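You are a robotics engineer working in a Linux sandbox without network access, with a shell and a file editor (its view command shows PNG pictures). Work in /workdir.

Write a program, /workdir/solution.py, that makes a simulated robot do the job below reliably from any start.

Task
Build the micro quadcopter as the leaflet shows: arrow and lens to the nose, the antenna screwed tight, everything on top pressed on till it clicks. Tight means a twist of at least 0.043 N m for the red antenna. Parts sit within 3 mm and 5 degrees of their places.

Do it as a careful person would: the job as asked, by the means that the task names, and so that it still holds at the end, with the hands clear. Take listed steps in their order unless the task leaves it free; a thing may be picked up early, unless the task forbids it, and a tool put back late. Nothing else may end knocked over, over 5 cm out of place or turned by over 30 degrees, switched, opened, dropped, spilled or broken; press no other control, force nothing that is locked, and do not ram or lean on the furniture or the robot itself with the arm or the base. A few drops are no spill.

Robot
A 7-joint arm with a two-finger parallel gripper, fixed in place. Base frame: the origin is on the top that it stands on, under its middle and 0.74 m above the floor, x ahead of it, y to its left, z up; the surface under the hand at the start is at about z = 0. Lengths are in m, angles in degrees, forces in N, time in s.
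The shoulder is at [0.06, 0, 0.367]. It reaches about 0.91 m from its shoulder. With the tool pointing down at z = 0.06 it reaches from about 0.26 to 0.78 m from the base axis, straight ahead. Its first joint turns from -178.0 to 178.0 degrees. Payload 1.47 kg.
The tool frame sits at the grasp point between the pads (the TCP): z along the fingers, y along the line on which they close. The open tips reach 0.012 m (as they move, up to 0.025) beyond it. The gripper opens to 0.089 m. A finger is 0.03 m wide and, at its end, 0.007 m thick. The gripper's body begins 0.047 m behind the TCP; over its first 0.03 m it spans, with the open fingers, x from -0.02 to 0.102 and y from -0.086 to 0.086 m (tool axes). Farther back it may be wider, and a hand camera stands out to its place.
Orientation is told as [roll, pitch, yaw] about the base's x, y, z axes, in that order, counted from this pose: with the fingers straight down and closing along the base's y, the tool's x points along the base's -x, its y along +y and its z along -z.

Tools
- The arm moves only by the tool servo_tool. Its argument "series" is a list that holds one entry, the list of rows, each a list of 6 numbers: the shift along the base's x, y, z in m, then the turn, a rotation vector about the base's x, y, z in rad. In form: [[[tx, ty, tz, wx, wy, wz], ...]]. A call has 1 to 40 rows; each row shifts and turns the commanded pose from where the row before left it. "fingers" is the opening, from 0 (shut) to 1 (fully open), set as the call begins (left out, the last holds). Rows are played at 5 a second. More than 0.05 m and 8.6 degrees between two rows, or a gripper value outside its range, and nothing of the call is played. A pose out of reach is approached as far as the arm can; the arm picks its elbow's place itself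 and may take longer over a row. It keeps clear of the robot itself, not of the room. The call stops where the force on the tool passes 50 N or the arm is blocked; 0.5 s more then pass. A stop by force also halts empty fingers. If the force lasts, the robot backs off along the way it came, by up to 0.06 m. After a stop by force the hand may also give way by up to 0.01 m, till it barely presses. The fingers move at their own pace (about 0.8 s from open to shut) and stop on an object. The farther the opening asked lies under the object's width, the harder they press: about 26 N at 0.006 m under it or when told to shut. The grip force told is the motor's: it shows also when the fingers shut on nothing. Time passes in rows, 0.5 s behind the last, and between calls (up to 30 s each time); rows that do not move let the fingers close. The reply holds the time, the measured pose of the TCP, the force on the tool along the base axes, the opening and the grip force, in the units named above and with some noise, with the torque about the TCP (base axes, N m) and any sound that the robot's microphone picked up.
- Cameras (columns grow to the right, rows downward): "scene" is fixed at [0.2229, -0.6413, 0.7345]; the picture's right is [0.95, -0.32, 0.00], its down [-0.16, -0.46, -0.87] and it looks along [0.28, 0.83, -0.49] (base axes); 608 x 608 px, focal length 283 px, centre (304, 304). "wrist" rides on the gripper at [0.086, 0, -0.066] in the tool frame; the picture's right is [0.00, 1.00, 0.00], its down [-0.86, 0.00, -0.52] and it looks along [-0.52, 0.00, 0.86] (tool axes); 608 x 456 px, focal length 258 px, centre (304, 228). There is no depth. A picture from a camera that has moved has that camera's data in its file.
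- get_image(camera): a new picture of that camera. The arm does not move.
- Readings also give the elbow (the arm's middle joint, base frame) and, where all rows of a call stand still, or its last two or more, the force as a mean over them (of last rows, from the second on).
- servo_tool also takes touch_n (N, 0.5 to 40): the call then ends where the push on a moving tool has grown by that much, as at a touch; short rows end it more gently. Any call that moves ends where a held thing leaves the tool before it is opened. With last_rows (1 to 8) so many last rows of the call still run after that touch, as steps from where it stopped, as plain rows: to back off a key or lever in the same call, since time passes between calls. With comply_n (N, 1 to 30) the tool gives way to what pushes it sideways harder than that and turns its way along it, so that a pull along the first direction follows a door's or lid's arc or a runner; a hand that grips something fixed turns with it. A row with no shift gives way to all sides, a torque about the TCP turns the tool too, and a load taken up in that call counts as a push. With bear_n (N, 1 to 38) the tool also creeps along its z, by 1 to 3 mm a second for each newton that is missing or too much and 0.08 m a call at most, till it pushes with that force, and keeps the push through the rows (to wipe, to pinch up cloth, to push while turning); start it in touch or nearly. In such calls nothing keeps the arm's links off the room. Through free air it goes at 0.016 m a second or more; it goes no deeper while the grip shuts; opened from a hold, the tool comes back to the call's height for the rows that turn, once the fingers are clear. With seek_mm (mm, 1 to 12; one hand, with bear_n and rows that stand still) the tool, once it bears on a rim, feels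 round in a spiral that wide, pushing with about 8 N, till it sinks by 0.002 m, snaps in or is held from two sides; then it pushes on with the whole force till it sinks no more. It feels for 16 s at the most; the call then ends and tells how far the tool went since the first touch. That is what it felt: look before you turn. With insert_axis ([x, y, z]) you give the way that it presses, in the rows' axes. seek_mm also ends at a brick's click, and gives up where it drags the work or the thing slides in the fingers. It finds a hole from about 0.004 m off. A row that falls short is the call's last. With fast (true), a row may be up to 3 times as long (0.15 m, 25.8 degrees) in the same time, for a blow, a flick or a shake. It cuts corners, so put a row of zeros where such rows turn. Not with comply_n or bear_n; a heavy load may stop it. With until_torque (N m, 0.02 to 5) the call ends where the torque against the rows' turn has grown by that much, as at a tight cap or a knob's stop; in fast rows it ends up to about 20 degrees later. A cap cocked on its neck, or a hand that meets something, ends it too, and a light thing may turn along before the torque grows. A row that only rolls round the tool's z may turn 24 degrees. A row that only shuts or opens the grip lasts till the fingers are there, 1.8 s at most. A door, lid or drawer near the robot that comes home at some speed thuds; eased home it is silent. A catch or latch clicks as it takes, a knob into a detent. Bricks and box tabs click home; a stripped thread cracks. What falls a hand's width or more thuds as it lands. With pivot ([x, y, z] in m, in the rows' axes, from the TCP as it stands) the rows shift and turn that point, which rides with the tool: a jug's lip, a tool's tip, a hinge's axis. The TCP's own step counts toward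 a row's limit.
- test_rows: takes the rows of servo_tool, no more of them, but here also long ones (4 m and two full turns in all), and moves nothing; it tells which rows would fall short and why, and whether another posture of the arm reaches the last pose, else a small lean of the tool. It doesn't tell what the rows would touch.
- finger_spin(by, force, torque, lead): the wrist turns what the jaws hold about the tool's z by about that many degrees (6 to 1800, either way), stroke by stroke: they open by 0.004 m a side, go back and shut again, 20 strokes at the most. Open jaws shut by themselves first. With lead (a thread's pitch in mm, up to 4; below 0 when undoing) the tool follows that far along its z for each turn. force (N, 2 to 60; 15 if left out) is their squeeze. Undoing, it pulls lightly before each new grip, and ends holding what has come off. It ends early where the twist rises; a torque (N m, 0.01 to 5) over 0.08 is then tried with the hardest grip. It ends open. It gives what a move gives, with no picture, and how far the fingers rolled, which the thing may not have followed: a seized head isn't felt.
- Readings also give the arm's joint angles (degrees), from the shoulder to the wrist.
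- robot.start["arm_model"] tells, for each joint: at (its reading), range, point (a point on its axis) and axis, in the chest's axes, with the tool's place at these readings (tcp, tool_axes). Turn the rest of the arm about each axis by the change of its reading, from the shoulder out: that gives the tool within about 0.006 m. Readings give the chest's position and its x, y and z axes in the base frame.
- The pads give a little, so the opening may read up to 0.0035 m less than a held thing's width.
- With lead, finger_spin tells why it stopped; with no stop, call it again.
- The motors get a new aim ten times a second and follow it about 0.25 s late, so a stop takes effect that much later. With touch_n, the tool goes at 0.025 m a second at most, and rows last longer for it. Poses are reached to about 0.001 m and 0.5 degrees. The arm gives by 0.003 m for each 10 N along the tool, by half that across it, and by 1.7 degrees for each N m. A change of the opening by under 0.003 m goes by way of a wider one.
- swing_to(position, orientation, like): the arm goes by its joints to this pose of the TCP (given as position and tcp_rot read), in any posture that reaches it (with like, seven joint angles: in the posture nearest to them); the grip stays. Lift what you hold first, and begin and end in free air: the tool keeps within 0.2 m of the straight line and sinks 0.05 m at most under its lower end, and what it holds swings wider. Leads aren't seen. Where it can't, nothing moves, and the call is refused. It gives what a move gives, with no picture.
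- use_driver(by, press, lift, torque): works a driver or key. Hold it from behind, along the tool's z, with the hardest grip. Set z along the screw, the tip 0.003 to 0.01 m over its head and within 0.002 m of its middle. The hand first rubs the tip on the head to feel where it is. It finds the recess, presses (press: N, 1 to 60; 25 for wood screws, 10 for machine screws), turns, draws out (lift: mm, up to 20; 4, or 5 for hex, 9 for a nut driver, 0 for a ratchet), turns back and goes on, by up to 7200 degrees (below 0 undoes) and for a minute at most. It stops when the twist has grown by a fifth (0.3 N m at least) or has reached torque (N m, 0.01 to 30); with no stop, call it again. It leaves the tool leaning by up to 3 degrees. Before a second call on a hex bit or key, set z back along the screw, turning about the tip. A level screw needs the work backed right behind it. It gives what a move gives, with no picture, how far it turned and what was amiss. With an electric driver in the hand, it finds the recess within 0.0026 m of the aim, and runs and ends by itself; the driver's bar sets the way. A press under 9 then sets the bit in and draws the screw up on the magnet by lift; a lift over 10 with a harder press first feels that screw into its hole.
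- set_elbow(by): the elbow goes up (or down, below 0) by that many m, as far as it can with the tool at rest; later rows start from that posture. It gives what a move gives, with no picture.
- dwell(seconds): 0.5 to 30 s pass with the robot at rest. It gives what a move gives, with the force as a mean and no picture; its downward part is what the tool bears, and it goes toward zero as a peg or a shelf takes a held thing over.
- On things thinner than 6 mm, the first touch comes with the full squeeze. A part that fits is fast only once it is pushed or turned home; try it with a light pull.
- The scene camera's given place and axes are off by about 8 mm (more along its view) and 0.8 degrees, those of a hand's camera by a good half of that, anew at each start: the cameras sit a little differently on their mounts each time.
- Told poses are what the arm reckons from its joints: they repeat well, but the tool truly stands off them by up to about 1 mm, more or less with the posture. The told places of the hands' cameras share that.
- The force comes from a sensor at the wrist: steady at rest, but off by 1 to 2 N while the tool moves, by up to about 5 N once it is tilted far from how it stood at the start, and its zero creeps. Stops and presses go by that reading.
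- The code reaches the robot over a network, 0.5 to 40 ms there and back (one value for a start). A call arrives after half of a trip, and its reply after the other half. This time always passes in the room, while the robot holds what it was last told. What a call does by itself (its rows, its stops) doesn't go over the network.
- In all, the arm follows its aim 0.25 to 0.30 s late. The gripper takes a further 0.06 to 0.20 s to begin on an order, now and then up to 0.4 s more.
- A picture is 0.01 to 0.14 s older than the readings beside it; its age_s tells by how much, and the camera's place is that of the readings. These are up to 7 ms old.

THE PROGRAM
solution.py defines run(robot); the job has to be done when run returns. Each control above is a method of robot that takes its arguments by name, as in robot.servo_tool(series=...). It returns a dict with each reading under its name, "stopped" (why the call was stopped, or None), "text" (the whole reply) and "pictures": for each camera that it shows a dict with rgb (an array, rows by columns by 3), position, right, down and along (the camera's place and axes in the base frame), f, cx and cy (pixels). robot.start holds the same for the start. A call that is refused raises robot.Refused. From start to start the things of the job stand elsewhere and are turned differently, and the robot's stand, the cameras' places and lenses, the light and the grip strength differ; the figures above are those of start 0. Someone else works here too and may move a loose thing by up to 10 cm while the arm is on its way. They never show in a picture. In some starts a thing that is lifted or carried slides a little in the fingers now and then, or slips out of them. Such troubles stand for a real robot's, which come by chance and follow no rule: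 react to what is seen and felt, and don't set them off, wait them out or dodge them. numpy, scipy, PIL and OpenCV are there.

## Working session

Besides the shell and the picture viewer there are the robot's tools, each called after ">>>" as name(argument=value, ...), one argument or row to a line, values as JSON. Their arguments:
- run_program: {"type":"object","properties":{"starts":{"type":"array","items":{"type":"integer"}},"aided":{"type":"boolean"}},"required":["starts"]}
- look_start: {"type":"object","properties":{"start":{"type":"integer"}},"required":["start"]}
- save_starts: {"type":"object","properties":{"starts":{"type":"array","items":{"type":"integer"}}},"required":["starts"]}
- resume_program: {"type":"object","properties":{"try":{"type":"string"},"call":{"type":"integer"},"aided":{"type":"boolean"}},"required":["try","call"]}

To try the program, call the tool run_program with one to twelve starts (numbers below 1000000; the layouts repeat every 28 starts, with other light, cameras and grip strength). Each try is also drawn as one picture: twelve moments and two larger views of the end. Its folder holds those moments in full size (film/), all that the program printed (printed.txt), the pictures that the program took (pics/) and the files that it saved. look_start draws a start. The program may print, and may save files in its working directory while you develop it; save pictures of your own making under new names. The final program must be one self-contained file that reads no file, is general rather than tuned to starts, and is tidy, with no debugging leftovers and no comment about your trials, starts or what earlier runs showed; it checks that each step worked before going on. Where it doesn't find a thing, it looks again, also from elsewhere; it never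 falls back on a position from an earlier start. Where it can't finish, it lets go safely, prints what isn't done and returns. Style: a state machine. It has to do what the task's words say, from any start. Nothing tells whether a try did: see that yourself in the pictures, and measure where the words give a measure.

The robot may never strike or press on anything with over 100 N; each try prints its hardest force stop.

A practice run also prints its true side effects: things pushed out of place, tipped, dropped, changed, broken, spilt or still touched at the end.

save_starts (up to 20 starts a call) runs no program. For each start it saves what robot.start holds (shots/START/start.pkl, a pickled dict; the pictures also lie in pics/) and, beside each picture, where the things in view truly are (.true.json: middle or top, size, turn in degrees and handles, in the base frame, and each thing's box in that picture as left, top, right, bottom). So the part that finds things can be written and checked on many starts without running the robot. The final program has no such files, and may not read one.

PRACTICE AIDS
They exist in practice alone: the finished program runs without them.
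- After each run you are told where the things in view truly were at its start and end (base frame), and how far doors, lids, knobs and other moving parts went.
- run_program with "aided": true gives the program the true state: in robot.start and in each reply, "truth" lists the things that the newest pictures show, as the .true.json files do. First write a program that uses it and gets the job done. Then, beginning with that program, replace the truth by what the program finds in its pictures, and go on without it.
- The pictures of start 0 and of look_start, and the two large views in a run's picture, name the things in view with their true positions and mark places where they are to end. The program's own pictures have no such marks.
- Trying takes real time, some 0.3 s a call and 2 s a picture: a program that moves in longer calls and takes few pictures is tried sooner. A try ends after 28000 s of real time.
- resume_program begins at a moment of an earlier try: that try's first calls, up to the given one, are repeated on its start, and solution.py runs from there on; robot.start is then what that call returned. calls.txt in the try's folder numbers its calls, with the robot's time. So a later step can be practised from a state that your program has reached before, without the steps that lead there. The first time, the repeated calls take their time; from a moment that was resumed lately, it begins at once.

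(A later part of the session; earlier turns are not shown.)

```bash
cd /workdir && cat src/e_arm.py src/f_parts.py src/h_planner.py
```

```text
# --------------------------------------------------------------------------------------------- arm

def tool_pose(reading):
    rotation = Rotation.from_euler('xyz', reading['tcp_rot'], degrees=True)
    return pose(rotation.as_matrix(), reading['position']) @ FINGERS_DOWN


def camera_pose(picture):
    rotation = Rotation.from_matrix(np.transpose([picture['right'], picture['down'], picture['along']]))
    return pose(rotation.as_matrix(), picture['position'])


class Kinematics:
    """The arm's geometry, for many postures at once."""
    EASY = np.array([[-165, 165], [-100, 105], [-60, 60], [31, 170], [-140, 140], [-82, 165], [-165, 165]])

    def __init__(self, start):
        model, chest = start['arm_model'], pose(np.transpose(start['chest axes']), start['chest position'])
        self.joints, self.tool = np.array(model['at']), tool_pose(start)
        self.points, self.axes = transform(chest, model['point']), unit(model['axis'] @ chest[:3, :3].T)

    def forward(self, joints):
        """The tool's pose, and a point on each joint's axis with that axis."""
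        moved, points, axes = pose(position=np.zeros((len(joints), 3))), [], []
        for point, axis, angles in zip(self.points, self.axes, (joints - self.joints).T):
            points.append(transform(moved, point[None])[:, 0])
            axes.append(moved[:, :3, :3] @ axis)
            moved = moved @ shift(point) @ turn(axis, angles) @ shift(-point)
        return moved @ self.tool, np.stack(points, 1), np.stack(axes, 1)

    def solve(self, tools):
        """Joint angles for each tool pose, with the elbow up, and whether the arm reaches it with ease."""
        wrists = origin(tools) - .2 * tools[:, :3, 2] - self.points[0]
        joints = np.tile([0., 10, 0, 100, 0, 70, 0], (len(tools), 1))
        joints[:, 0] = np.degrees(np.arctan2(wrists[:, 1], wrists[:, 0]))
        twist = inverse(self.forward(joints)[0]) @ tools
        joints[:, 6] = np.degrees(np.arctan2(twist[:, 1, 0] - twist[:, 0, 1], twist[:, 0, 0] + twist[:, 1, 1]))
        for _ in range(16):
            reached, points, axes = self.forward(joints)
            error = difference(reached, tools) * (1, 1, 1, .3, .3, .3)
            jacobian = np.concatenate([np.cross(axes, origin(reached)[:, None] - points), .3 * axes], -1)
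            damped = np.swapaxes(jacobian, 1, 2) @ jacobian + 1e-4 * np.eye(6)
            step = np.degrees(jacobian @ np.linalg.solve(damped, error[..., None]))[..., 0]
            joints += step / np.maximum(abs(step).max(1, keepdims=True) / 25, 1)
        joints[:, 6] = (joints[:, 6] + 180) % 360 - 180
        inside = ((joints > self.EASY[:, 0]) & (joints < self.EASY[:, 1])).all(1)
        return joints, inside & (norm(error, axis=1) < MM)


class Arm:
    """The robot's controls in terms of poses."""

    def __init__(self, robot):
        self.robot, self.reading, self.kinematics = robot, robot.start, Kinematics(robot.start)
        self.mount = self.told_mount = inverse(self.tool) @ camera_pose(robot.start['pictures']['wrist'])
        self.gains = 1
        self.aim = self.tool    # where the rows so far have led: the measured pose without its scatter

    @property
    def tool(self):
        return tool_pose(self.reading)

    @property
    def opening(self):
        return float(np.clip(self.reading['grip_width'], 0, FULL_OPENING))

    @property
    def joints(self):
        return np.array(self.reading['joint angles'])

    def look(self):
        picture = self.robot.get_image(camera='wrist')['pictures']['wrist']
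        tool = pose((camera_pose(picture) @ inverse(self.told_mount))[:3, :3], origin(self.tool))
        return View(picture, tool, self.opening, self.mount, self.gains)

    def balance_white(self, frame):
        """Sets the gains that give the board around the frame its usual colour."""
        self.gains = 1
        view = self.look()
        points = transform(frame, grid(np.linspace(-.25, .25, 40), np.linspace(-.11, .11, 20), [-.008]))
        rgb = view.sample(view.project(points))[view.shows(points)] + 1
        self.gains = np.array([.85, 1, 1]) / np.median(rgb / rgb[:, 1:2], axis=0)

    @staticmethod
    def rows(poses, stride=.04):
        """The rows that lead through these poses."""
        steps = difference(poses[:-1], poses[1:])
        counts = np.maximum(norm(steps[:, :3], axis=1) / stride, np.degrees(norm(steps[:, 3:], axis=1)) / 8)
        counts = counts.astype(int) + 1
        return np.repeat(steps / counts[:, None], counts, axis=0)

    def objection(self, poses):
        """What the robot itself has against a way that begins at the tool and leads through these poses."""
        rows = difference(np.array([self.aim, *poses[:-1]]), np.array(poses))
        return self.robot.test_rows(series=[rows.tolist()]).get('would fall short')

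    def play(self, rows, **options):
        """Returns why the rows were stopped, or None."""
        for first in range(0, len(rows), 40):
            self.reading = self.robot.servo_tool(series=[rows[first:first + 40].tolist()], **options)
            if self.reading['stopped']:
                self.aim = self.tool
                return self.reading['stopped']
        return None

    def follow(self, poses, stride=.04, **options):
        stopped = self.play(self.rows(np.array([self.aim, *poses]), stride), **options)
        if not stopped:
            off, turned = apart(poses[-1], self.tool)
            self.aim = advance(poses[-1], difference(poses[-1], self.tool) * (.3 if off < .003 and turned < 2 else 1))
        return stopped

    def set_opening(self, opening):
        self.play(np.zeros((1, 6)), fingers=float(np.clip(opening / FULL_OPENING, 0, 1)))

    def swing(self, tool):
        joints = self.kinematics.solve(tool[None])[0][0]
        angles = Rotation.from_matrix((tool @ FINGERS_DOWN)[:3, :3]).as_euler('xyz', degrees=True)
        self.reading = self.robot.swing_to(position=origin(tool).tolist(), orientation=angles.tolist(),
                                           like=joints.tolist())
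        self.aim = self.tool

    def spin(self, degrees, **options):
        """Returns why the turning was stopped, or None."""
        self.reading = self.robot.finger_spin(by=degrees, **options)
        self.aim = self.tool
        return self.reading['stopped']


# ------------------------------------------------------------------------------------------- parts

MATCH = .4


class Pinch:
    """The ways to close the fingers along an axis on one point of a part (mm), the tips up to depth past it."""

    def __init__(self, axes, point, width, depth, cost=0.):
        self.width = width * MM
        side, sink = grid([0, -6, 6, -10, 10, -12.5, 12.5], np.unique([2, depth / 2 + 1, depth])).T
        pads = shift(np.c_[side * MM, 0 * side, sink * MM - fingertip(self.width)])
        aims = [shift(np.multiply(point, MM)) @ align(Y, axis) @ turn(Y, np.arange(0, 360, 10)) for axis in axes]
        self.tools = (np.concatenate(aims)[:, None] @ pads).reshape(-1, 4, 4)
        self.costs = np.resize(cost + .8 * (side / 12) ** 2 + .2 * (depth - sink), len(self.tools))


def level_axes(step):
    return turn(Z, np.arange(0, 360, step))[:, :3, 0]


@dataclass(eq=False)
class Kind:
    name: str
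    shape: Shape
    colour: str     # the colour to look for
    spins: range    # turns about its own z to try in a search
    symmetry: int   # how many turns about its own z leave it the same
    lead: float     # how far above its seat it first meets the build
    balance: float  # the height of its centre of mass
    rests: list     # its own directions that may point up while it lies flat
    pinches: list
    rim: float = 0  # the radius of its rim, if it is a ring

    @property
    def alike(self):
        return turn(Z, np.arange(self.symmetry) * 360 / self.symmetry)

    def in_doubt(self, fits):
        """Whether the best of the fits is weak, or has a close rival in another attitude."""
        (best, top), rivals = fits[0], fits[1:]
        return top < MATCH + .1 or any(score > top - .06 and apart(best @ self.alike, rival)[1].min() > 25
                                       for rival, score in rivals)


@lru_cache
def leaflet_steps():
    """The leaflet's steps in order: what goes on, and its seat on the frame."""
    def propeller(colour, sense):
        return Kind(f'{colour} propeller', Shape(propeller_shape(colour, sense)), colour, range(0, 180, 30), 2,
                    .007, .0055, [Z],
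                    [Pinch([Y, -Y], (0, 0, 7.5), 11.4, 4), Pinch(level_axes(30), (0, 0, 9.7), 11.4, 2, 2.5),
                     Pinch([X, -X], (0, 0, 3.6), 49.2, 4, 3)])

    controller = Kind('flight controller', Shape(controller_shape()), 'circuit', range(0, 90, 30), 1,
                      .0096, .0062, [Z, -Z], [Pinch(level_axes(90), (0, 0, 4), 32.6, 2.5),
                                               *[Pinch([X, -X], (0, y, 4), 32.6, 2.5, 1) for y in (-9, 9)],
                                               *[Pinch([Y, -Y], (x, 0, 4), 32.6, 2.5, 1) for x in (-9, 9)]])
    camera = Kind('camera', Shape(camera_shape()), 'blue', range(0, 90, 30), 1, .005, .0098, [Z, -Z, X, -X, -Y],
                  [Pinch([X, -X], (0, 0, 12), 18.6, 5), Pinch([Y, -Y], (0, -5, 12.3), 26.5, 5, 1),
                   Pinch([Z, -Z], (0, 0, 9.6), 19.2, 5, 1)])
    cover = Kind('cover', Shape(cover_shape()), 'yellow', range(0, 180, 30), 2, .013, .015, [Z, -Z, X, -X],
                 [Pinch([X, -X], (0, 0, 15), 38.4, 8), Pinch([Y, -Y], (0, 0, 20.5), 62.8, 6, 1)])
    battery = Kind('battery', Shape(battery_shape()), 'purple', range(0, 180, 30), 2, .006, .0096, [Z, -Z, X, -X],
                   [Pinch([X, -X], (0, 0, 13), 16.6, 5), Pinch([Y, -Y], (0, 0, 11), 57.2, 5, .7),
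                    Pinch([Z, -Z], (0, 0, 9.6), 19.2, 5, 1)])
    antenna = Kind('antenna', Shape(antenna_shape()), 'red', range(1), 24, .007, .04, [Z],
                   [Pinch(level_axes(15), (0, 0, 50), 17.4, 7)])
    duct = Kind('duct', Shape(duct_shape()), 'white', range(0, 120, 30), 3, .021, .0095, [Z, -Z],
                [Pinch(level_axes(15), (0, 0, 16), 58, 8)], rim=.028)
    orange, green = propeller('orange', 1), propeller('green', -1)
    steps = [(controller, (0, 0, 11)), (camera, (0, -46.5, 11)), (cover, (0, 0, 11)), (battery, (0, 0, 30.5)),
             (antenna, (0, 47, 16)), *[(duct, (x, y, 11)) for x, y in MOTORS],
             *[(orange if x * y > 0 else green, (x, y, 25.3)) for x, y in MOTORS]]
    return [Step(kind, shift(np.multiply(seat, MM))) for kind, seat in steps]


@dataclass(eq=False)
class Step:
    kind: Kind
    seat: np.ndarray

    @property
    def seats(self):
        return self.seat @ self.kind.alike


@dataclass(eq=False)
class Item:
    """A part where it was last seen, with how well it matched and whether that was from near by."""
    kind: Kind
    pose: np.ndarray
    score: float = 1
    near: bool = True
    trouble: float = 0

    @property
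    def centre(self):
        return origin(self.pose @ shift(self.kind.shape.middle))

    @property
    def cloud(self):
        return transform(self.pose, self.kind.shape.cloud)


# ----------------------------------------------------------------------------------------- planner

SHOULDER = np.array([.06, 0, .367])
MOST_LEAN, MOST_SLANT, STANDOFF, RELEASE = 67, 42, .04, .007


class Setback(Exception):
    """Something went wrong that a fresh try may put right."""


def azimuth(points):
    return np.degrees(np.arctan2(points[..., 1], points[..., 0] - SHOULDER[0]))


def lean(tools):
    return angle_between(tools[..., :3, 2], -Z)


def yaw(tools):
    twist = tools @ FINGERS_DOWN
    return np.degrees(np.arctan2(twist[..., 1, 0] - twist[..., 0, 1], twist[..., 0, 0] + twist[..., 1, 1]))


def heading(tools):
    """How far the camera's side of the hand is turned from pointing away from the robot."""
    return (yaw(tools) - azimuth(origin(tools))) % 360 - 180


def strain(tools):
    return .6 * (lean(tools) / 40) ** 2 + .4 * (heading(tools) / 110) ** 2


def blend(a, b, shares):
    """Poses between two tool poses that never turn the wrist through its stop."""
    ends = np.array([a, b])
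    yaws = heading(ends) + 180 + azimuth(origin(ends))
    leans = Rotation.from_matrix((ends @ FINGERS_DOWN @ turn(Z, -yaws))[:, :3, :3]).as_rotvec()
    weights = np.c_[1 - shares, shares]
    return pose(Rotation.from_rotvec(weights @ leans).as_matrix()) @ turn(Z, weights @ yaws) @ FINGERS_DOWN


def ways_down(kind, grips, width):
    """For each grip, the cost of the best way to put the part down, and the tool's direction that is then up.

    Where the hand keeps a part from lying flat, it is let go on an edge from which it falls the right way.
    """
    corners = kind.shape.corners[ConvexHull(kind.shape.corners).vertices]
    costs, ups = np.full(len(grips), np.inf), np.zeros((len(grips), 3))
    for rest in kind.rests:
        flat = rest @ grips[:, :3, :3]
        k = np.nonzero(abs(flat[:, 1]) < .25)[0]
        for sense in (1, -1):
            tips = np.arange(0, 75, 5)
            up = flat[k] @ turn(Y, sense * tips)[:, :3, :3]
            own_up = np.einsum('nij,tnj->tni', grips[k, :3, :3], up)
            lowest = (own_up @ corners.T).min(-1)
            rising = np.diff(kind.balance * own_up[..., 2] - lowest, axis=0, append=-np.inf) > 0
            falls_right = np.logical_and.accumulate(rising) | (tips == 0)[:, None]
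            room = (up @ hand(width)[0].corners.T).min(-1) + (own_up * origin(grips[k])).sum(-1) - lowest
            tilt = angle_between(-up, Z)
            cost = angle_between(rest, Z) / 20 + tips[:, None] / 20 + (tilt / 50) ** 2 + 4 * ramp(-room, -.001, .015)
            cost[~falls_right | (tilt > MOST_LEAN) | (room < (0 if kind.name == 'antenna' else -.015))] = np.inf
            best = cost.argmin(0), np.arange(len(k))
            better = cost[best] < costs[k]
            costs[k[better]], ups[k[better]] = cost[best][better], up[best][better]
    return costs, ups


@dataclass
class Grip:
    tool: np.ndarray   # in the part's frame
    width: float
    opening: float
    way: np.ndarray    # from the grip to where the hand waits
    direct: bool       # whether the part can go to its seat in this grip


class Planner:
    """Chooses poses and ways for the hand in the room as it is now, apart from the part being handled."""

    def __init__(self, arm, room, handled=None):
        self.arm, self.room, self.handled = arm, room, handled
        self.obstacles = room.obstacles(but=handled)
        self.tree = KDTree(self.obstacles[:, :3])

    def reachable(self, tools):
        joints, easy = self.arm.kinematics.solve(tools)
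        _, points, axes = self.arm.kinematics.forward(joints)
        elbow, wrist, flange = points[:, 3], points[:, 5], points[:, 6]
        balls = np.stack([wrist + .03 * axes[:, 5], wrist - .03 * axes[:, 5], flange, flange - .07 * axes[:, 6],
                          .75 * wrist + .25 * elbow, (wrist + elbow) / 2], 1)
        gaps = np.minimum(self.room.clearance(balls), self.tree.query(balls, distance_upper_bound=.06)[0])
        return easy & (gaps.min(1) > .054)

    @staticmethod
    def misses(shape, at, obstacles, margin):
        local = transform(inverse(at), obstacles[:, :3])
        near = ((local > shape.corners.min(0) - .015) & (local < shape.corners.max(0) + .015)).all(1)
        return not near.any() or (shape.distance(local[near]) - obstacles[near, 3]).min() > margin

    def clear(self, tool, opening, margin=0.):
        shape, points = hand(opening)
        return (self.room.clearance(transform(tool, points)).min() > margin + .7 * MM
                and self.misses(shape, tool, self.obstacles, margin))

    def way_out(self, tool, opening, part):
        """A short straight way by which the open hand can come to a part or leave it, or None."""
        closing, own = tool[:3, 1], np.c_[part.cloud, np.full(len(part.cloud), MM)]
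        for direction in (unit(Z - closing[2] * closing), -tool[:3, 2]):
            poses = shift(np.outer([0, .2, .5, 1], STANDOFF * direction)) @ tool
            if all(self.clear(p, opening) and self.misses(hand(opening)[0], p, own, 0) for p in poses):
                return STANDOFF * direction
        return None

    def seat_for(self, step, grip, width, margin=0.):
        """Of the seats that are alike, one that the hand can take the part to, and the way out; or None."""
        if lean(grip) > (MOST_SLANT + 5 if step.kind.name != 'antenna' else 4):
            return None
        seats = self.room.frame @ step.seats
        for seat in seats[np.argsort(strain(seats @ grip))[:3]]:
            tools = shift(np.outer([0, .008, .018, .03], Z)) @ seat @ grip
            if all(self.clear(tool, width, margin) for tool in tools):
                way = self.way_out(shift(-margin * Z) @ tools[0], width + RELEASE, Item(step.kind, seat))
                if way is not None and self.reachable(tools[:1])[0]:
                    return inverse(self.room.frame) @ seat, way
        return None

    def grips(self, extra_cost, failed):
        """Yields the grips that the hand can take on the handled part, the cheapest first."""
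        item, options = self.handled, []
        for pinch in item.kind.pinches:
            tools = item.pose @ pinch.tools
            k = np.nonzero(lean(tools) < MOST_LEAN)[0]
            k = k[self.room.clearance(transform(tools[k], hand(pinch.width)[0].corners)).min(1) > .7 * MM]
            costs = pinch.costs[k] + strain(tools[k]) + extra_cost(pinch.tools[k], pinch.width)
            for other in failed if len(k) else []:
                costs += 1.5 * ramp(-apart(other, tools[k])[1], -45, -5)
            options += [(cost, pinch.tools[i], pinch.width) for cost, i in zip(costs, k) if cost < np.inf]
        options.sort(key=lambda option: option[0])
        for first in range(0, len(options), 200):
            batch = options[first:first + 200]
            tools = item.pose @ np.array([grip for _, grip, _ in batch])
            for k in np.nonzero(self.reachable(tools))[0]:
                _, grip, width = batch[k]
                for gap in (.016, .011, .007) if self.clear(tools[k], width) else ():
                    way = self.way_out(tools[k], width + gap, item)
                    if way is not None:
                        yield Grip(grip, width, width + gap, way, False)
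                        break

    def grip_for(self, step, failed):
        """A grip that takes the handled part to the step's seat, else one to put it down better; or None."""
        def slant_cost(grips, _):
            slant = lean(grips)
            return np.where(slant < (MOST_SLANT if step.kind.name != 'antenna' else 1), (slant / 30) ** 2, np.inf)

        for grip in islice(self.grips(slant_cost, failed), 150) if step else ():
            if self.seat_for(step, grip.tool, grip.width):
                return replace(grip, direct=True)
        return next(self.grips(lambda grips, width: ways_down(self.handled.kind, grips, width)[0], failed), None)

    def free_spots(self):
        """Open places on the board or in front of it, at an easy reach, the best first."""
        local = np.vstack([grid(np.arange(-.24, .25, .02), np.arange(-.1, .07, .02), [0]),
                           grid(np.arange(-.3, .31, .02), [-.185], [0])])
        spots = transform(self.room.jig, local[abs(local[:, :2]).max(1) > .11])
        spots[:, 2] = self.room.ground_height(spots)
        space = np.minimum(self.tree.query(spots)[0], self.room.furniture(spots + .07 * Z) - .03)
        reach = norm((spots - SHOULDER)[:, :2], axis=1)
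        merit = np.minimum(space, .085) - .15 * np.maximum(abs(reach - .5) - .06, 0) - .015 * (spots[:, 2] == 0)
        return spots[np.argsort(-merit)][space[np.argsort(-merit)] > .04]

    def rest_for(self, grip, width):
        """The tool's pose for putting the handled part down in the open, and the way out."""
        kind = self.handled.kind
        (cost,), (up,) = ways_down(kind, grip[None], width)
        attitude = align(up, Z) if cost < np.inf else pose(self.arm.tool[:3, :3])
        part = attitude @ inverse(grip)
        lowest = min(transform(part, kind.shape.corners)[:, 2].min(),
                     transform(attitude, hand(width)[0].corners)[:, 2].min() - MM)
        centred = shift([*-origin(part @ shift(kind.shape.middle))[:2], -lowest]) @ attitude
        for spot in self.free_spots()[:40]:
            tools = shift(spot) @ turn(Z, np.arange(0, 360, 20)) @ centred
            tools = tools[self.reachable(tools)]
            for tool in tools[np.argsort(strain(tools))]:
                way = self.way_out(tool, width + 2 * RELEASE, Item(kind, tool @ inverse(grip)))
                if way is not None:
                    return tool, way
        raise Setback(f'no room to put the {kind.name} down')

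    def viewpoints(self, target, distance, earlier):
        """Yields tool poses that put target in the middle of the picture, unlike the earlier views."""
        mount = self.arm.mount
        outward = np.cross(unit((target - SHOULDER) * (1, 1, 0)), Z)
        attitudes = turn(outward, [0, 20, 35, -20])[:, None] @ turn(Z, np.arange(0, 360, 15)) @ FINGERS_DOWN
        tools = shift(target) @ attitudes.reshape(-1, 4, 4) @ shift(-origin(mount @ shift(distance * Z)))
        eyes = origin(tools @ mount)
        costs = strain(tools) + 2 * ramp(angle_between(eyes - target, Z), 35, 60)
        costs += .002 * abs(heading(tools) - heading(self.arm.tool))
        for view in earlier:
            costs += 2 * ramp(-angle_between(eyes - target, origin(view.camera) - target), -55, -10)
        marks = target + .012 * directions(8) * (1, 1, .3)
        for shape, at in self.room.bodies(but=self.handled)[1:] if self.handled else []:
            if norm(origin(at) - target) < .1:
                costs += [3 * (shape.cast(eye, transform(inverse(at), marks) - eye)[1] < 1).mean()
                          for eye in transform(inverse(at), eyes)]
        order = np.argsort(costs)
        for k in order[self.reachable(tools[order])]:
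            if self.room.in_sight(eyes[k], target) and self.clear(tools[k], FULL_OPENING, .008):
                yield tools[k]

    def route(self, goal, opening, hold=None):
        """A low way from the tool to goal that clears everything, also with a part held at hold; or None."""
        start = self.arm.tool
        for lift, inward in ((0, 0), (.025, 0), (.05, 0), (.08, 0), (.05, .4), (.12, 0), (.12, .5), (.2, .5), (.3, .8)):
            height = max(start[2, 3], goal[2, 3], min(max(start[2, 3], goal[2, 3]) + lift, .36))
            a, b, middle = (np.r_[origin(p)[:2], height] for p in (start, goal, self.room.frame))
            a, b = (p + .06 * inward * unit(middle - p) for p in (a, b))
            via = (a + b) / 2 * (1 - inward) + middle * inward
            turning = abs(heading(goal) - heading(start)) + abs(azimuth(b) - azimuth(a)) + lean(goal) + lean(start)
            shares = np.linspace(0, 1, 3 + 2 * int(max((norm(via - a) + norm(b - via)) / .036, turning / 8)))
            across = shift(np.transpose([np.interp(shares, (0, .5, 1), axis) for axis in zip(a, via, b)]))
            across = across @ blend(start, goal, shares)
            up, down = (shift(np.linspace(0 * Z, q - origin(p), 3 + int(norm(q - origin(p)) / .015))[1:]) @ p
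                        for p, q in ((start, a), (goal, b)))
            checks = [(p, .005) for p in across] + [(p, -MM) for p in (*up, *down)]
            if all(self.clear(p, opening, gap) and self.clears_part(p, hold, gap) for p, gap in checks):
                way = [across[0], *across[::2], across[-1], goal]
                if self.reachable(across[2::2]).all() and not self.arm.objection(way[::-(len(way) // 30 + 1)][::-1]):
                    return way
        return None

    def clears_part(self, tool, hold, margin):
        if hold is None:
            return True
        shape, at = self.handled.kind.shape, tool @ hold
        return (self.room.clearance(transform(at, shape.corners)).min() > margin
                and self.misses(shape, at, self.obstacles, margin))
```

```bash
cd /workdir && cat src/g_room.py src/d_search.py
```

```text
# -------------------------------------------------------------------------------------------- room

BOARD_HALF, BOARD_TOP, NEST_TOP = np.array([.29, .14]), .018, .026
LEAFLET_HALF, LEAFLET_HEIGHT = np.array([.21, .0965]), .265
ROBOT_BOXES = [((-.3, -.139, .066), (.146, .222, .104)), ((-.3, -.12, 0), (.11, .18, .1)),
               ((-.03, -.09, 0), (.15, .09, .45))]
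CELL = .002
PLANE = grid(np.arange(-260, 260) * CELL, np.arange(-200, 130) * CELL, [0]).reshape(520, -1, 3)


def find_board(views):
    """The frame's rough pose, from the blue board that it stands on. Its tail is put away from the robot."""
    cell, cells = .006, np.arange(-150, 151)
    floor = grid(cells * cell, cells * cell, [BOARD_TOP]).reshape(len(cells), -1, 3)
    evidence = np.zeros(floor.shape[:2], np.float32)
    for view in views:
        rgb = cv2.GaussianBlur(view.rgb, (0, 0), 1)
        blueness = (rgb[..., 1:].mean(2) - rgb[..., 0]) / (rgb.mean(2) + 20)
        ahead = transform(inverse(view.camera), floor)[..., 2] > .05
        evidence += ahead * view.sample(view.project(floor), ramp(blueness, .04, .1) - ramp(-blueness, .12, .2) / 2)
    best, found = -np.inf, None
    for heading in turn(Z, np.arange(0, 180, 3)):
        local = abs(floor[90:-90, 90:-90] @ heading[:3, :3])[..., :2]
        beyond = (local - BOARD_HALF).max(-1)
        stencil = np.where(beyond < 0, 1. * (local.max(-1) > .06), -1. * (beyond < .03))
        response = cv2.filter2D(evidence, -1, stencil, borderType=cv2.BORDER_CONSTANT)
        if response.max() > best:
            best, found = response.max(), shift(floor.reshape(-1, 3)[response.argmax()]) @ heading
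    facing = found[:3, 1] @ origin(found) > 0
    return found @ shift((NEST_TOP - BOARD_TOP) * Z) @ turn(Z, 0 if facing else 180)


class Room:
    """The jig, the leaflet, the build as far as it has come, and the parts that lie about."""

    def __init__(self, frame):
        self.frame = self.jig = frame
        self.leaflet = frame @ shift((0, .27, -NEST_TOP))
        self.frame_shape = Shape(frame_shape())
        self.jig_shape = Shape(painted('black', *mirrored(box(59, 64, -62, 62, 0, 8)), cylinder(6, -8, 0, (-95, 120)),
                                       *mirrored(box(-64, 64, 57, 62, 0, 8), Y)))
        self.built, self.loose, self.dismissed = [], [], []

    def ground(self, points, widen=0.):
        """Distance from the table, the board and the floor of the nest."""
        local = transform(inverse(self.jig), points)
        board = box_distance(local, (*(-BOARD_HALF - widen), -1), (*(BOARD_HALF + widen), BOARD_TOP - NEST_TOP))
        return np.minimum(np.minimum(points[..., 2], board), box_distance(local, (-.066, -.064, -1), (.066, .064, 0)))

    def ground_height(self, points):
        local = abs(transform(inverse(self.jig), points))[..., :2]
        return np.select([(local < .064).all(-1), (local < BOARD_HALF).all(-1)], [NEST_TOP, BOARD_TOP], 0)

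    def furniture(self, points):
        """Distance from the leaflet, the wall behind it and the robot's own stand."""
        x, y, z = np.moveaxis(abs(transform(inverse(self.leaflet), points)), -1, 0)
        slope = .94 * (y - LEAFLET_HALF[1] * (1 - z / LEAFLET_HEIGHT))
        leaflet = np.maximum(np.maximum(x - LEAFLET_HALF[0], z - LEAFLET_HEIGHT), slope) - .006
        wall = .32 - transform(inverse(self.jig), points)[..., 1]
        return np.minimum.reduce([leaflet, wall, *[box_distance(points, *corners) for corners in ROBOT_BOXES]])

    def clearance(self, points):
        return np.minimum(self.ground(points, 1.5 * MM), self.furniture(points))

    def bodies(self, but=None):
        """The frame and the parts, seated or loose, as (shape, pose)."""
        return ([(self.frame_shape, self.frame)] + [(s.kind.shape, self.frame @ s.seat) for s in self.built]
                + [(item.kind.shape, item.pose) for item in self.loose if item is not but])

    def obstacles(self, but=None):
        """Points on everything small. A row: place, and the gap to keep from it."""
        gaps = [MM] * (2 + len(self.built)) + [2 * MM if i.near else 6 * MM for i in self.loose if i is not but]
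        return np.vstack([np.c_[transform(at, shape.cloud), np.full(len(shape.cloud), gap)]
                          for (shape, at), gap in zip([(self.jig_shape, self.jig)] + self.bodies(but), gaps)])

    def in_sight(self, eye, point):
        return self.furniture(np.linspace(eye, point, 30)[:-1]).min() > -.004

    def find_frame(self, view):
        """Fits the frame near where it is thought to be, either way round; returns how well it matched."""
        offsets = np.linspace(-.024, .024, 5)
        poses = (self.frame @ shift(grid(offsets, offsets, [0]))[:, None] @ turn(Z, [0, 180])).reshape(-1, 4, 4)
        poses = refine(self.frame_shape, [Sight(view)], poses, (8, 6, 4, 3, 2), FLAT)
        poses = distinct(poses, agreement(self.frame_shape, [Sight(view)], poses), 4)
        self.frame, score = max((polish(self.frame_shape, [Sight(view)], p, FLAT) for p in poses), key=lambda f: f[1])
        self.jig = self.frame
        return score

    def find_leaflet(self, views):
        """Fits the leaflet's face by the paper along its foot and its sides."""
        def border(inset):
            x, up = LEAFLET_HALF[0] - inset, np.linspace(.05, .6, 20)
            face = np.vstack([grid(np.linspace(-x, x, 60), [inset / LEAFLET_HEIGHT]), grid([-x, x], up)])
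            return np.c_[face[:, 0], LEAFLET_HALF[1] * (face[:, 1] - 1), LEAFLET_HEIGHT * face[:, 1]]

        papers = [likeness(view.rgb, COLOURS.index('white')) for view in views]
        self.leaflet = self.jig @ shift((0, .27, -NEST_TOP))
        for size, inset in ((.012, .01), (.003, .005)):
            trials = size * grid(np.arange(-12, 13), np.arange(-4, 5), [0])
            poses = (self.leaflet @ shift(trials)[:, None] @ turn(Z, np.arange(-4, 5) * size * 200)).reshape(-1, 4, 4)
            score = 0
            for view, paper in zip(views, papers):
                inner, outer = (view.project(transform(poses, border(side * inset))) for side in (1, -1))
                shown = view.sample(inner, view.free) * view.sample(outer, view.free)
                score += (shown * (view.sample(inner, paper) - view.sample(outer, paper))).sum(1)
            self.leaflet = poses[score.argmax()]

    def blobs(self, kind, view):
        """Yields the points of a plane over the ground, with how far each is amid a patch of the kind's colour."""
        patch = kind.shape.patch(kind.colour)
        size = np.clip(.75 * np.sqrt(patch[:, :2].var(0).sum()), .006, .016) / CELL
        floor = transform(self.jig, PLANE)
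        floor[..., 2] = self.ground_height(floor)
        for height in {.01, max(.01, patch[:, 2].mean().round(2))}:
            pixels = view.project(floor + height * Z)
            colour = likeness(view.sample(pixels), COLOURS.index(kind.colour)) ** 2 * view.sample(pixels, view.free)
            _, labels, boxes, _ = cv2.connectedComponentsWithStats(np.uint8(colour > .3))
            broad = (boxes[:, 2:4].max(1) * CELL > 2.6 * kind.shape.radius + .01)[labels] & (labels > 0)
            colour *= np.where(cv2.dilate(np.uint8(broad), np.ones((7, 7))), .15, 1)
            yield floor + height * Z, cv2.GaussianBlur(colour, (0, 0), size) - cv2.GaussianBlur(colour, (0, 0), 2.5 * size)

    def rings(self, kind, view):
        """Yields the points of a level plane, with how far each is the centre of a bright rim like the kind's."""
        off_rim = norm(grid(*[np.arange(-20, 21) * CELL] * 2), axis=1).reshape(41, 41) - kind.rim
        sharp, soft = (np.exp(-.5 * (off_rim / width) ** 2) for width in (.002, .007))
        ridges = ramp(cv2.morphologyEx(view.rgb.mean(2), cv2.MORPH_TOPHAT, np.ones((7, 7))), 4, 25)
        ridges = cv2.GaussianBlur(ridges * likeness(view.rgb, COLOURS.index(kind.colour)) * view.free, (0, 0), .8)
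        for ground in (0, BOARD_TOP):
            points = transform(self.jig, PLANE + (ground + kind.shape.corners[:, 2].max() - NEST_TOP) * Z)
            flat = view.sample(view.project(points), ridges)
            yield points, 3 * (cv2.filter2D(flat, -1, sharp / sharp.sum() - soft / soft.sum()) - .1)

    def spots(self, kind, views):
        """Places where a picture may show a part of this kind, the likeliest first."""
        found = []
        for view in views:
            for points, strength in chain(self.rings(kind, view) if kind.rim else (), self.blobs(kind, view)):
                strength *= np.where(abs(PLANE).max(-1) < .075, .3, 1)
                strength *= ramp(view.camera[2, 3] / norm(points - origin(view.camera), axis=-1), .45, .7)
                peaks = (strength >= cv2.dilate(strength, np.ones((11, 11)))) & (strength > .015)
                found += [spot for spot in zip(strength[peaks], points[peaks])
                          if self.in_sight(origin(view.camera), spot[1])]
        return [point for _, point in sorted(found, key=lambda spot: -spot[0])]

    def on_build(self, points):
        return (abs(transform(inverse(self.frame), points))[..., :2] < (.085, .08)).all(-1)

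    def implausible(self, shape, poses):
        """A penalty for poses that sink into the ground or float above it; on the build a part may lie higher."""
        gap = self.ground(transform(poses, shape.cloud[::3])).min(-1)
        return .15 * ramp(np.where(self.on_build(origin(poses @ shift(shape.middle))), -gap, abs(gap)), .001, .005)

    def unfounded(self, shape, at):
        """A penalty for a pose over the build that sinks into it or rests on nothing."""
        cloud = transform(at, shape.cloud)
        if not self.on_build(cloud.mean(0)[None])[0]:
            return 0
        solid = [(self.jig_shape, self.jig)] + self.bodies()[:len(self.built) + 1]
        gaps = np.min([self.ground(cloud)] + [body.distance(transform(inverse(p), cloud)) for body, p in solid], 0)
        return .25 * max(ramp(gaps.min(), .002, .005), ramp((gaps < -MM).mean(), .02, .06))

    def laid_flat(self, kind, rough):
        """The pose in which the part would lie flat on the ground, if rough is near one."""
        ups = np.array(kind.rests) @ rough[:3, :3].T
        up, centre = ups[ups[:, 2].argmax()], origin(rough @ shift(kind.shape.middle))
        flat = shift(centre) @ align(up, Z) @ shift(-centre) @ rough
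        points = transform(flat, kind.shape.corners)
        gap = (points[:, 2] - self.ground_height(points)).min()
        return shift(-gap * Z) @ flat if angle_between(up, Z) < 13 and abs(gap) < .006 else None

    def settle(self, kind, sights, fit):
        """Lays a fitted part flat unless that matches the pictures clearly worse."""
        flat = self.laid_flat(kind, fit[0])
        if flat is not None:
            flat, score = polish(kind.shape, sights, flat, FLAT)
            if score > fit[1] - .04:
                return flat, score
        return fit

    def sights(self, views, point, but=None):
        """The views that show this point, the nearest first."""
        hiding = [(shape, at) for shape, at in self.bodies(but) if norm(origin(at) - point) < .12]
        views = [v for v in views if v.shows(point[None])[0] and self.in_sight(origin(v.camera), point)]
        return [Sight(v, hiding=hiding) for v in sorted(views, key=lambda v: norm(origin(v.camera) - point))]

    def identify(self, kind, sights, point):
        """How a part of this kind may lie near point: (pose, score) pairs, the best first."""
        if not sights:
            return [(shift(point), 0)]
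        fits = search(kind.shape, kind.colour, kind.spins, sights, point, partial(self.implausible, kind.shape))
        fits = [self.settle(kind, sights, fit) if fit[1] > max(fits[0][1] - .15, .2) else fit for fit in fits]
        fits = sorted([(p, score - self.unfounded(kind.shape, p)) for p, score in fits], key=lambda fit: -fit[1])
        penalty = .35 * blending(kind.shape, kind.colour, sights, fits[0][0])
        return [(fitted, score - penalty) for fitted, score in fits]

    def discover(self, kind, count, views):
        """Adds parts of this kind that the views show to the loose ones, until count are known."""
        apart_by = max(kind.shape.radius * .9, .02)
        known = [item.centre for item in self.loose if item.kind is kind]
        missing, found = count - len(known), []
        known += [origin(self.frame @ step.seat @ shift(kind.shape.middle)) for step in self.built if step.kind is kind]
        tried = known + [item.centre for item in self.dismissed if item.kind is kind]
        limit = len(tried) + 3 * count + 5
        for point in self.spots(kind, views) if missing > 0 else []:
            sights = self.sights(views, point)[:2]
            if not sights or any(norm((point - other)[:2]) < apart_by for other in tried):
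                continue
            item = Item(kind, *self.identify(kind, sights, point)[0], near=False)
            tried.append(point)
            if item.score > MATCH - .1 and all(norm(item.centre - other) > apart_by / 2 for other in known):
                found.append(item)
                known.append(item.centre)
                tried.append(item.centre)
            if sum(item.score > MATCH + .1 for item in found) >= missing or len(tried) > limit + len(found):
                break
        self.loose += sorted(found, key=lambda item: -item.score)[:max(missing, 0)]

    def dismiss(self, item):
        self.loose.remove(item)
        self.dismissed.append(item)

    def refresh(self, views, target):
        """Measures the parts around target anew. Drops those that are gone, and returns their kinds."""
        gone = set()
        for item in [i for i in self.loose if i is not target and norm(i.centre - target.centre) < .12]:
            sights = self.sights(views, item.centre, item)
            if len(sights) < 2:
                continue
            fit = self.settle(item.kind, sights, polish(item.kind.shape, sights, item.pose, reaches=(4, 2.5, 1.5)))
            if fit[1] < MATCH + .15:
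                fit = self.identify(item.kind, sights, item.centre)[0]
            if fit[1] > MATCH - .1:
                (item.pose, item.score), item.near = fit, True
            else:
                self.loose.remove(item)
                gone.add(item.kind)
        return gone

    def confirm(self, item, view, earlier):
        """Whether a last picture shows the part where it was measured. If so, it adds to the measurement."""
        shape, hiding = item.kind.shape, self.bodies(but=item)[1:]
        if view.shows(item.cloud).mean() < .3:
            return True
        fitted, score = polish(shape, [Sight(view, hiding=hiding)], item.pose, (.001, .001, .0005, .01, .01, .03))
        if score < MATCH - .1 or apart(fitted @ shift(shape.middle), item.pose @ shift(shape.middle))[0] > .003:
            return False
        sights = [Sight(v, hiding=hiding) for v in (view, *earlier)]
        item.pose = self.settle(item.kind, sights, polish(shape, sights, item.pose))[0]
        return True

    def on_seat(self, item, views, clicked):
        """Whether the pictures show the part at its pose, which is its seat. A click makes up for a poor sight."""
        sights = [Sight(view, hiding=self.bodies(but=item)) for view in views]
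        fitted, score = polish(item.kind.shape, sights, item.pose, (.0005, .0005, .003, .02, .02, .05), (4, 3, 2, 1.5))
        off, turned = apart(fitted, item.pose)
        return score > MATCH - .15 * clicked and off < (.003 if clicked else .002) and turned < 5 + 3 * clicked


def colour_centre(colour, sights, guess, radius):
    """The point near guess on which the pictures centre a patch of this colour."""
    point = guess
    disc = grid(*[np.linspace(-1, 1, 41)] * 2)
    disc = disc[norm(disc, axis=1) < 1]
    for _ in range(3):
        stiffness = np.diag([1e-3, 1e-3, .05])
        pull = stiffness @ guess
        for sight in sights:
            view, local = sight.view, transform(inverse(sight.camera), point[None])[0]
            pixels = view.pixels(local) + disc * radius * view.focal / max(local[2], .05)
            weights = likeness(view.sample(pixels), COLOURS.index(colour)) ** 2
            weights = weights if sight.in_hand else weights * view.sample(pixels, view.free)
            if weights.mean() > .005:
                ray = unit(sight.camera[:3, :3] @ np.r_[weights @ pixels / weights.sum() - view.centre, view.focal])
                across = np.eye(3) - np.outer(ray, ray)
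                stiffness, pull = stiffness + across, pull + across @ origin(sight.camera)
        point = np.linalg.solve(stiffness, pull)
    return point


def blending(shape, colour, sights, fitted):
    """How much of what lies just around a fitted body has the body's own colour."""
    total, count = 0, 1
    for sight in sights:
        outline, _, local = sight.features(shape, fitted[None], True)
        rim = outline[:, outline[0, :, 7] == NOTHING]
        points = transform(local, rim[..., :3] + 3 * MM * rim[..., 3:6])
        if points.size:
            seen = sight.seen(points, True)
            total += (likeness(sight.view.sample(sight.view.pixels(points)), COLOURS.index(colour)) * seen).sum()
            count += seen.sum()
    return total / count


def distinct(poses, scores, count, degrees=12):
    """The best of the poses, leaving out those that repeat a better one."""
    kept = []
    for k in np.argsort(-scores):
        twins = (np.einsum('nij,ij->n', poses[kept, :3, :3], poses[k, :3, :3]) > 1 + 2 * np.cos(np.radians(degrees)))
        if not (twins & (norm(origin(poses[kept]) - origin(poses[k]), axis=1) < 3 * MM)).any():
            kept.append(k)
        if len(kept) == count:
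            break
    return poses[kept]


QUARTER_TURNS = pose(Rotation.create_group('O').as_matrix())


def search(shape, colour, spins, sights, guess, implausible, sigma=LOOSE):
    """Finds a body in any attitude near guess. Returns (pose, score) pairs, the best first."""
    patch = shape.patch(colour)
    centre = patch.mean(0)
    point = colour_centre(colour, sights, guess, norm(patch - centre, axis=1).max() + 6 * MM)
    tilts = np.array([align(Z, up) for up in [Z, -Z, *directions(36)]])
    poses = shift(point) @ (tilts[:, None] @ turn(Z, spins)).reshape(-1, 4, 4) @ shift(-centre)
    scale = np.mean([s.view.focal / norm(origin(s.camera) - point) for s in sights])
    far = float(np.clip(.25 * shape.radius * scale, 4, 12))

    def narrow(poses, reaches, count):
        poses = refine(shape, sights, poses, reaches, sigma)
        return distinct(poses, agreement(shape, sights, poses) - implausible(poses), count)

    poses = narrow(poses, (far, far * .7, 4), 30)
    poses = narrow(poses, (far * .6, 4, 3, 2), 6)
    twins = poses[0] @ shift(shape.middle) @ QUARTER_TURNS @ shift(-shape.middle)
    poses = narrow(np.concatenate([poses, twins]), (far * .6, 4, 3, 2), 4)
    fits = [polish(shape, sights, p, sigma) for p in poses]
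    return sorted([(p, score - implausible(p[None])[0]) for p, score in fits], key=lambda fit: -fit[1])
```

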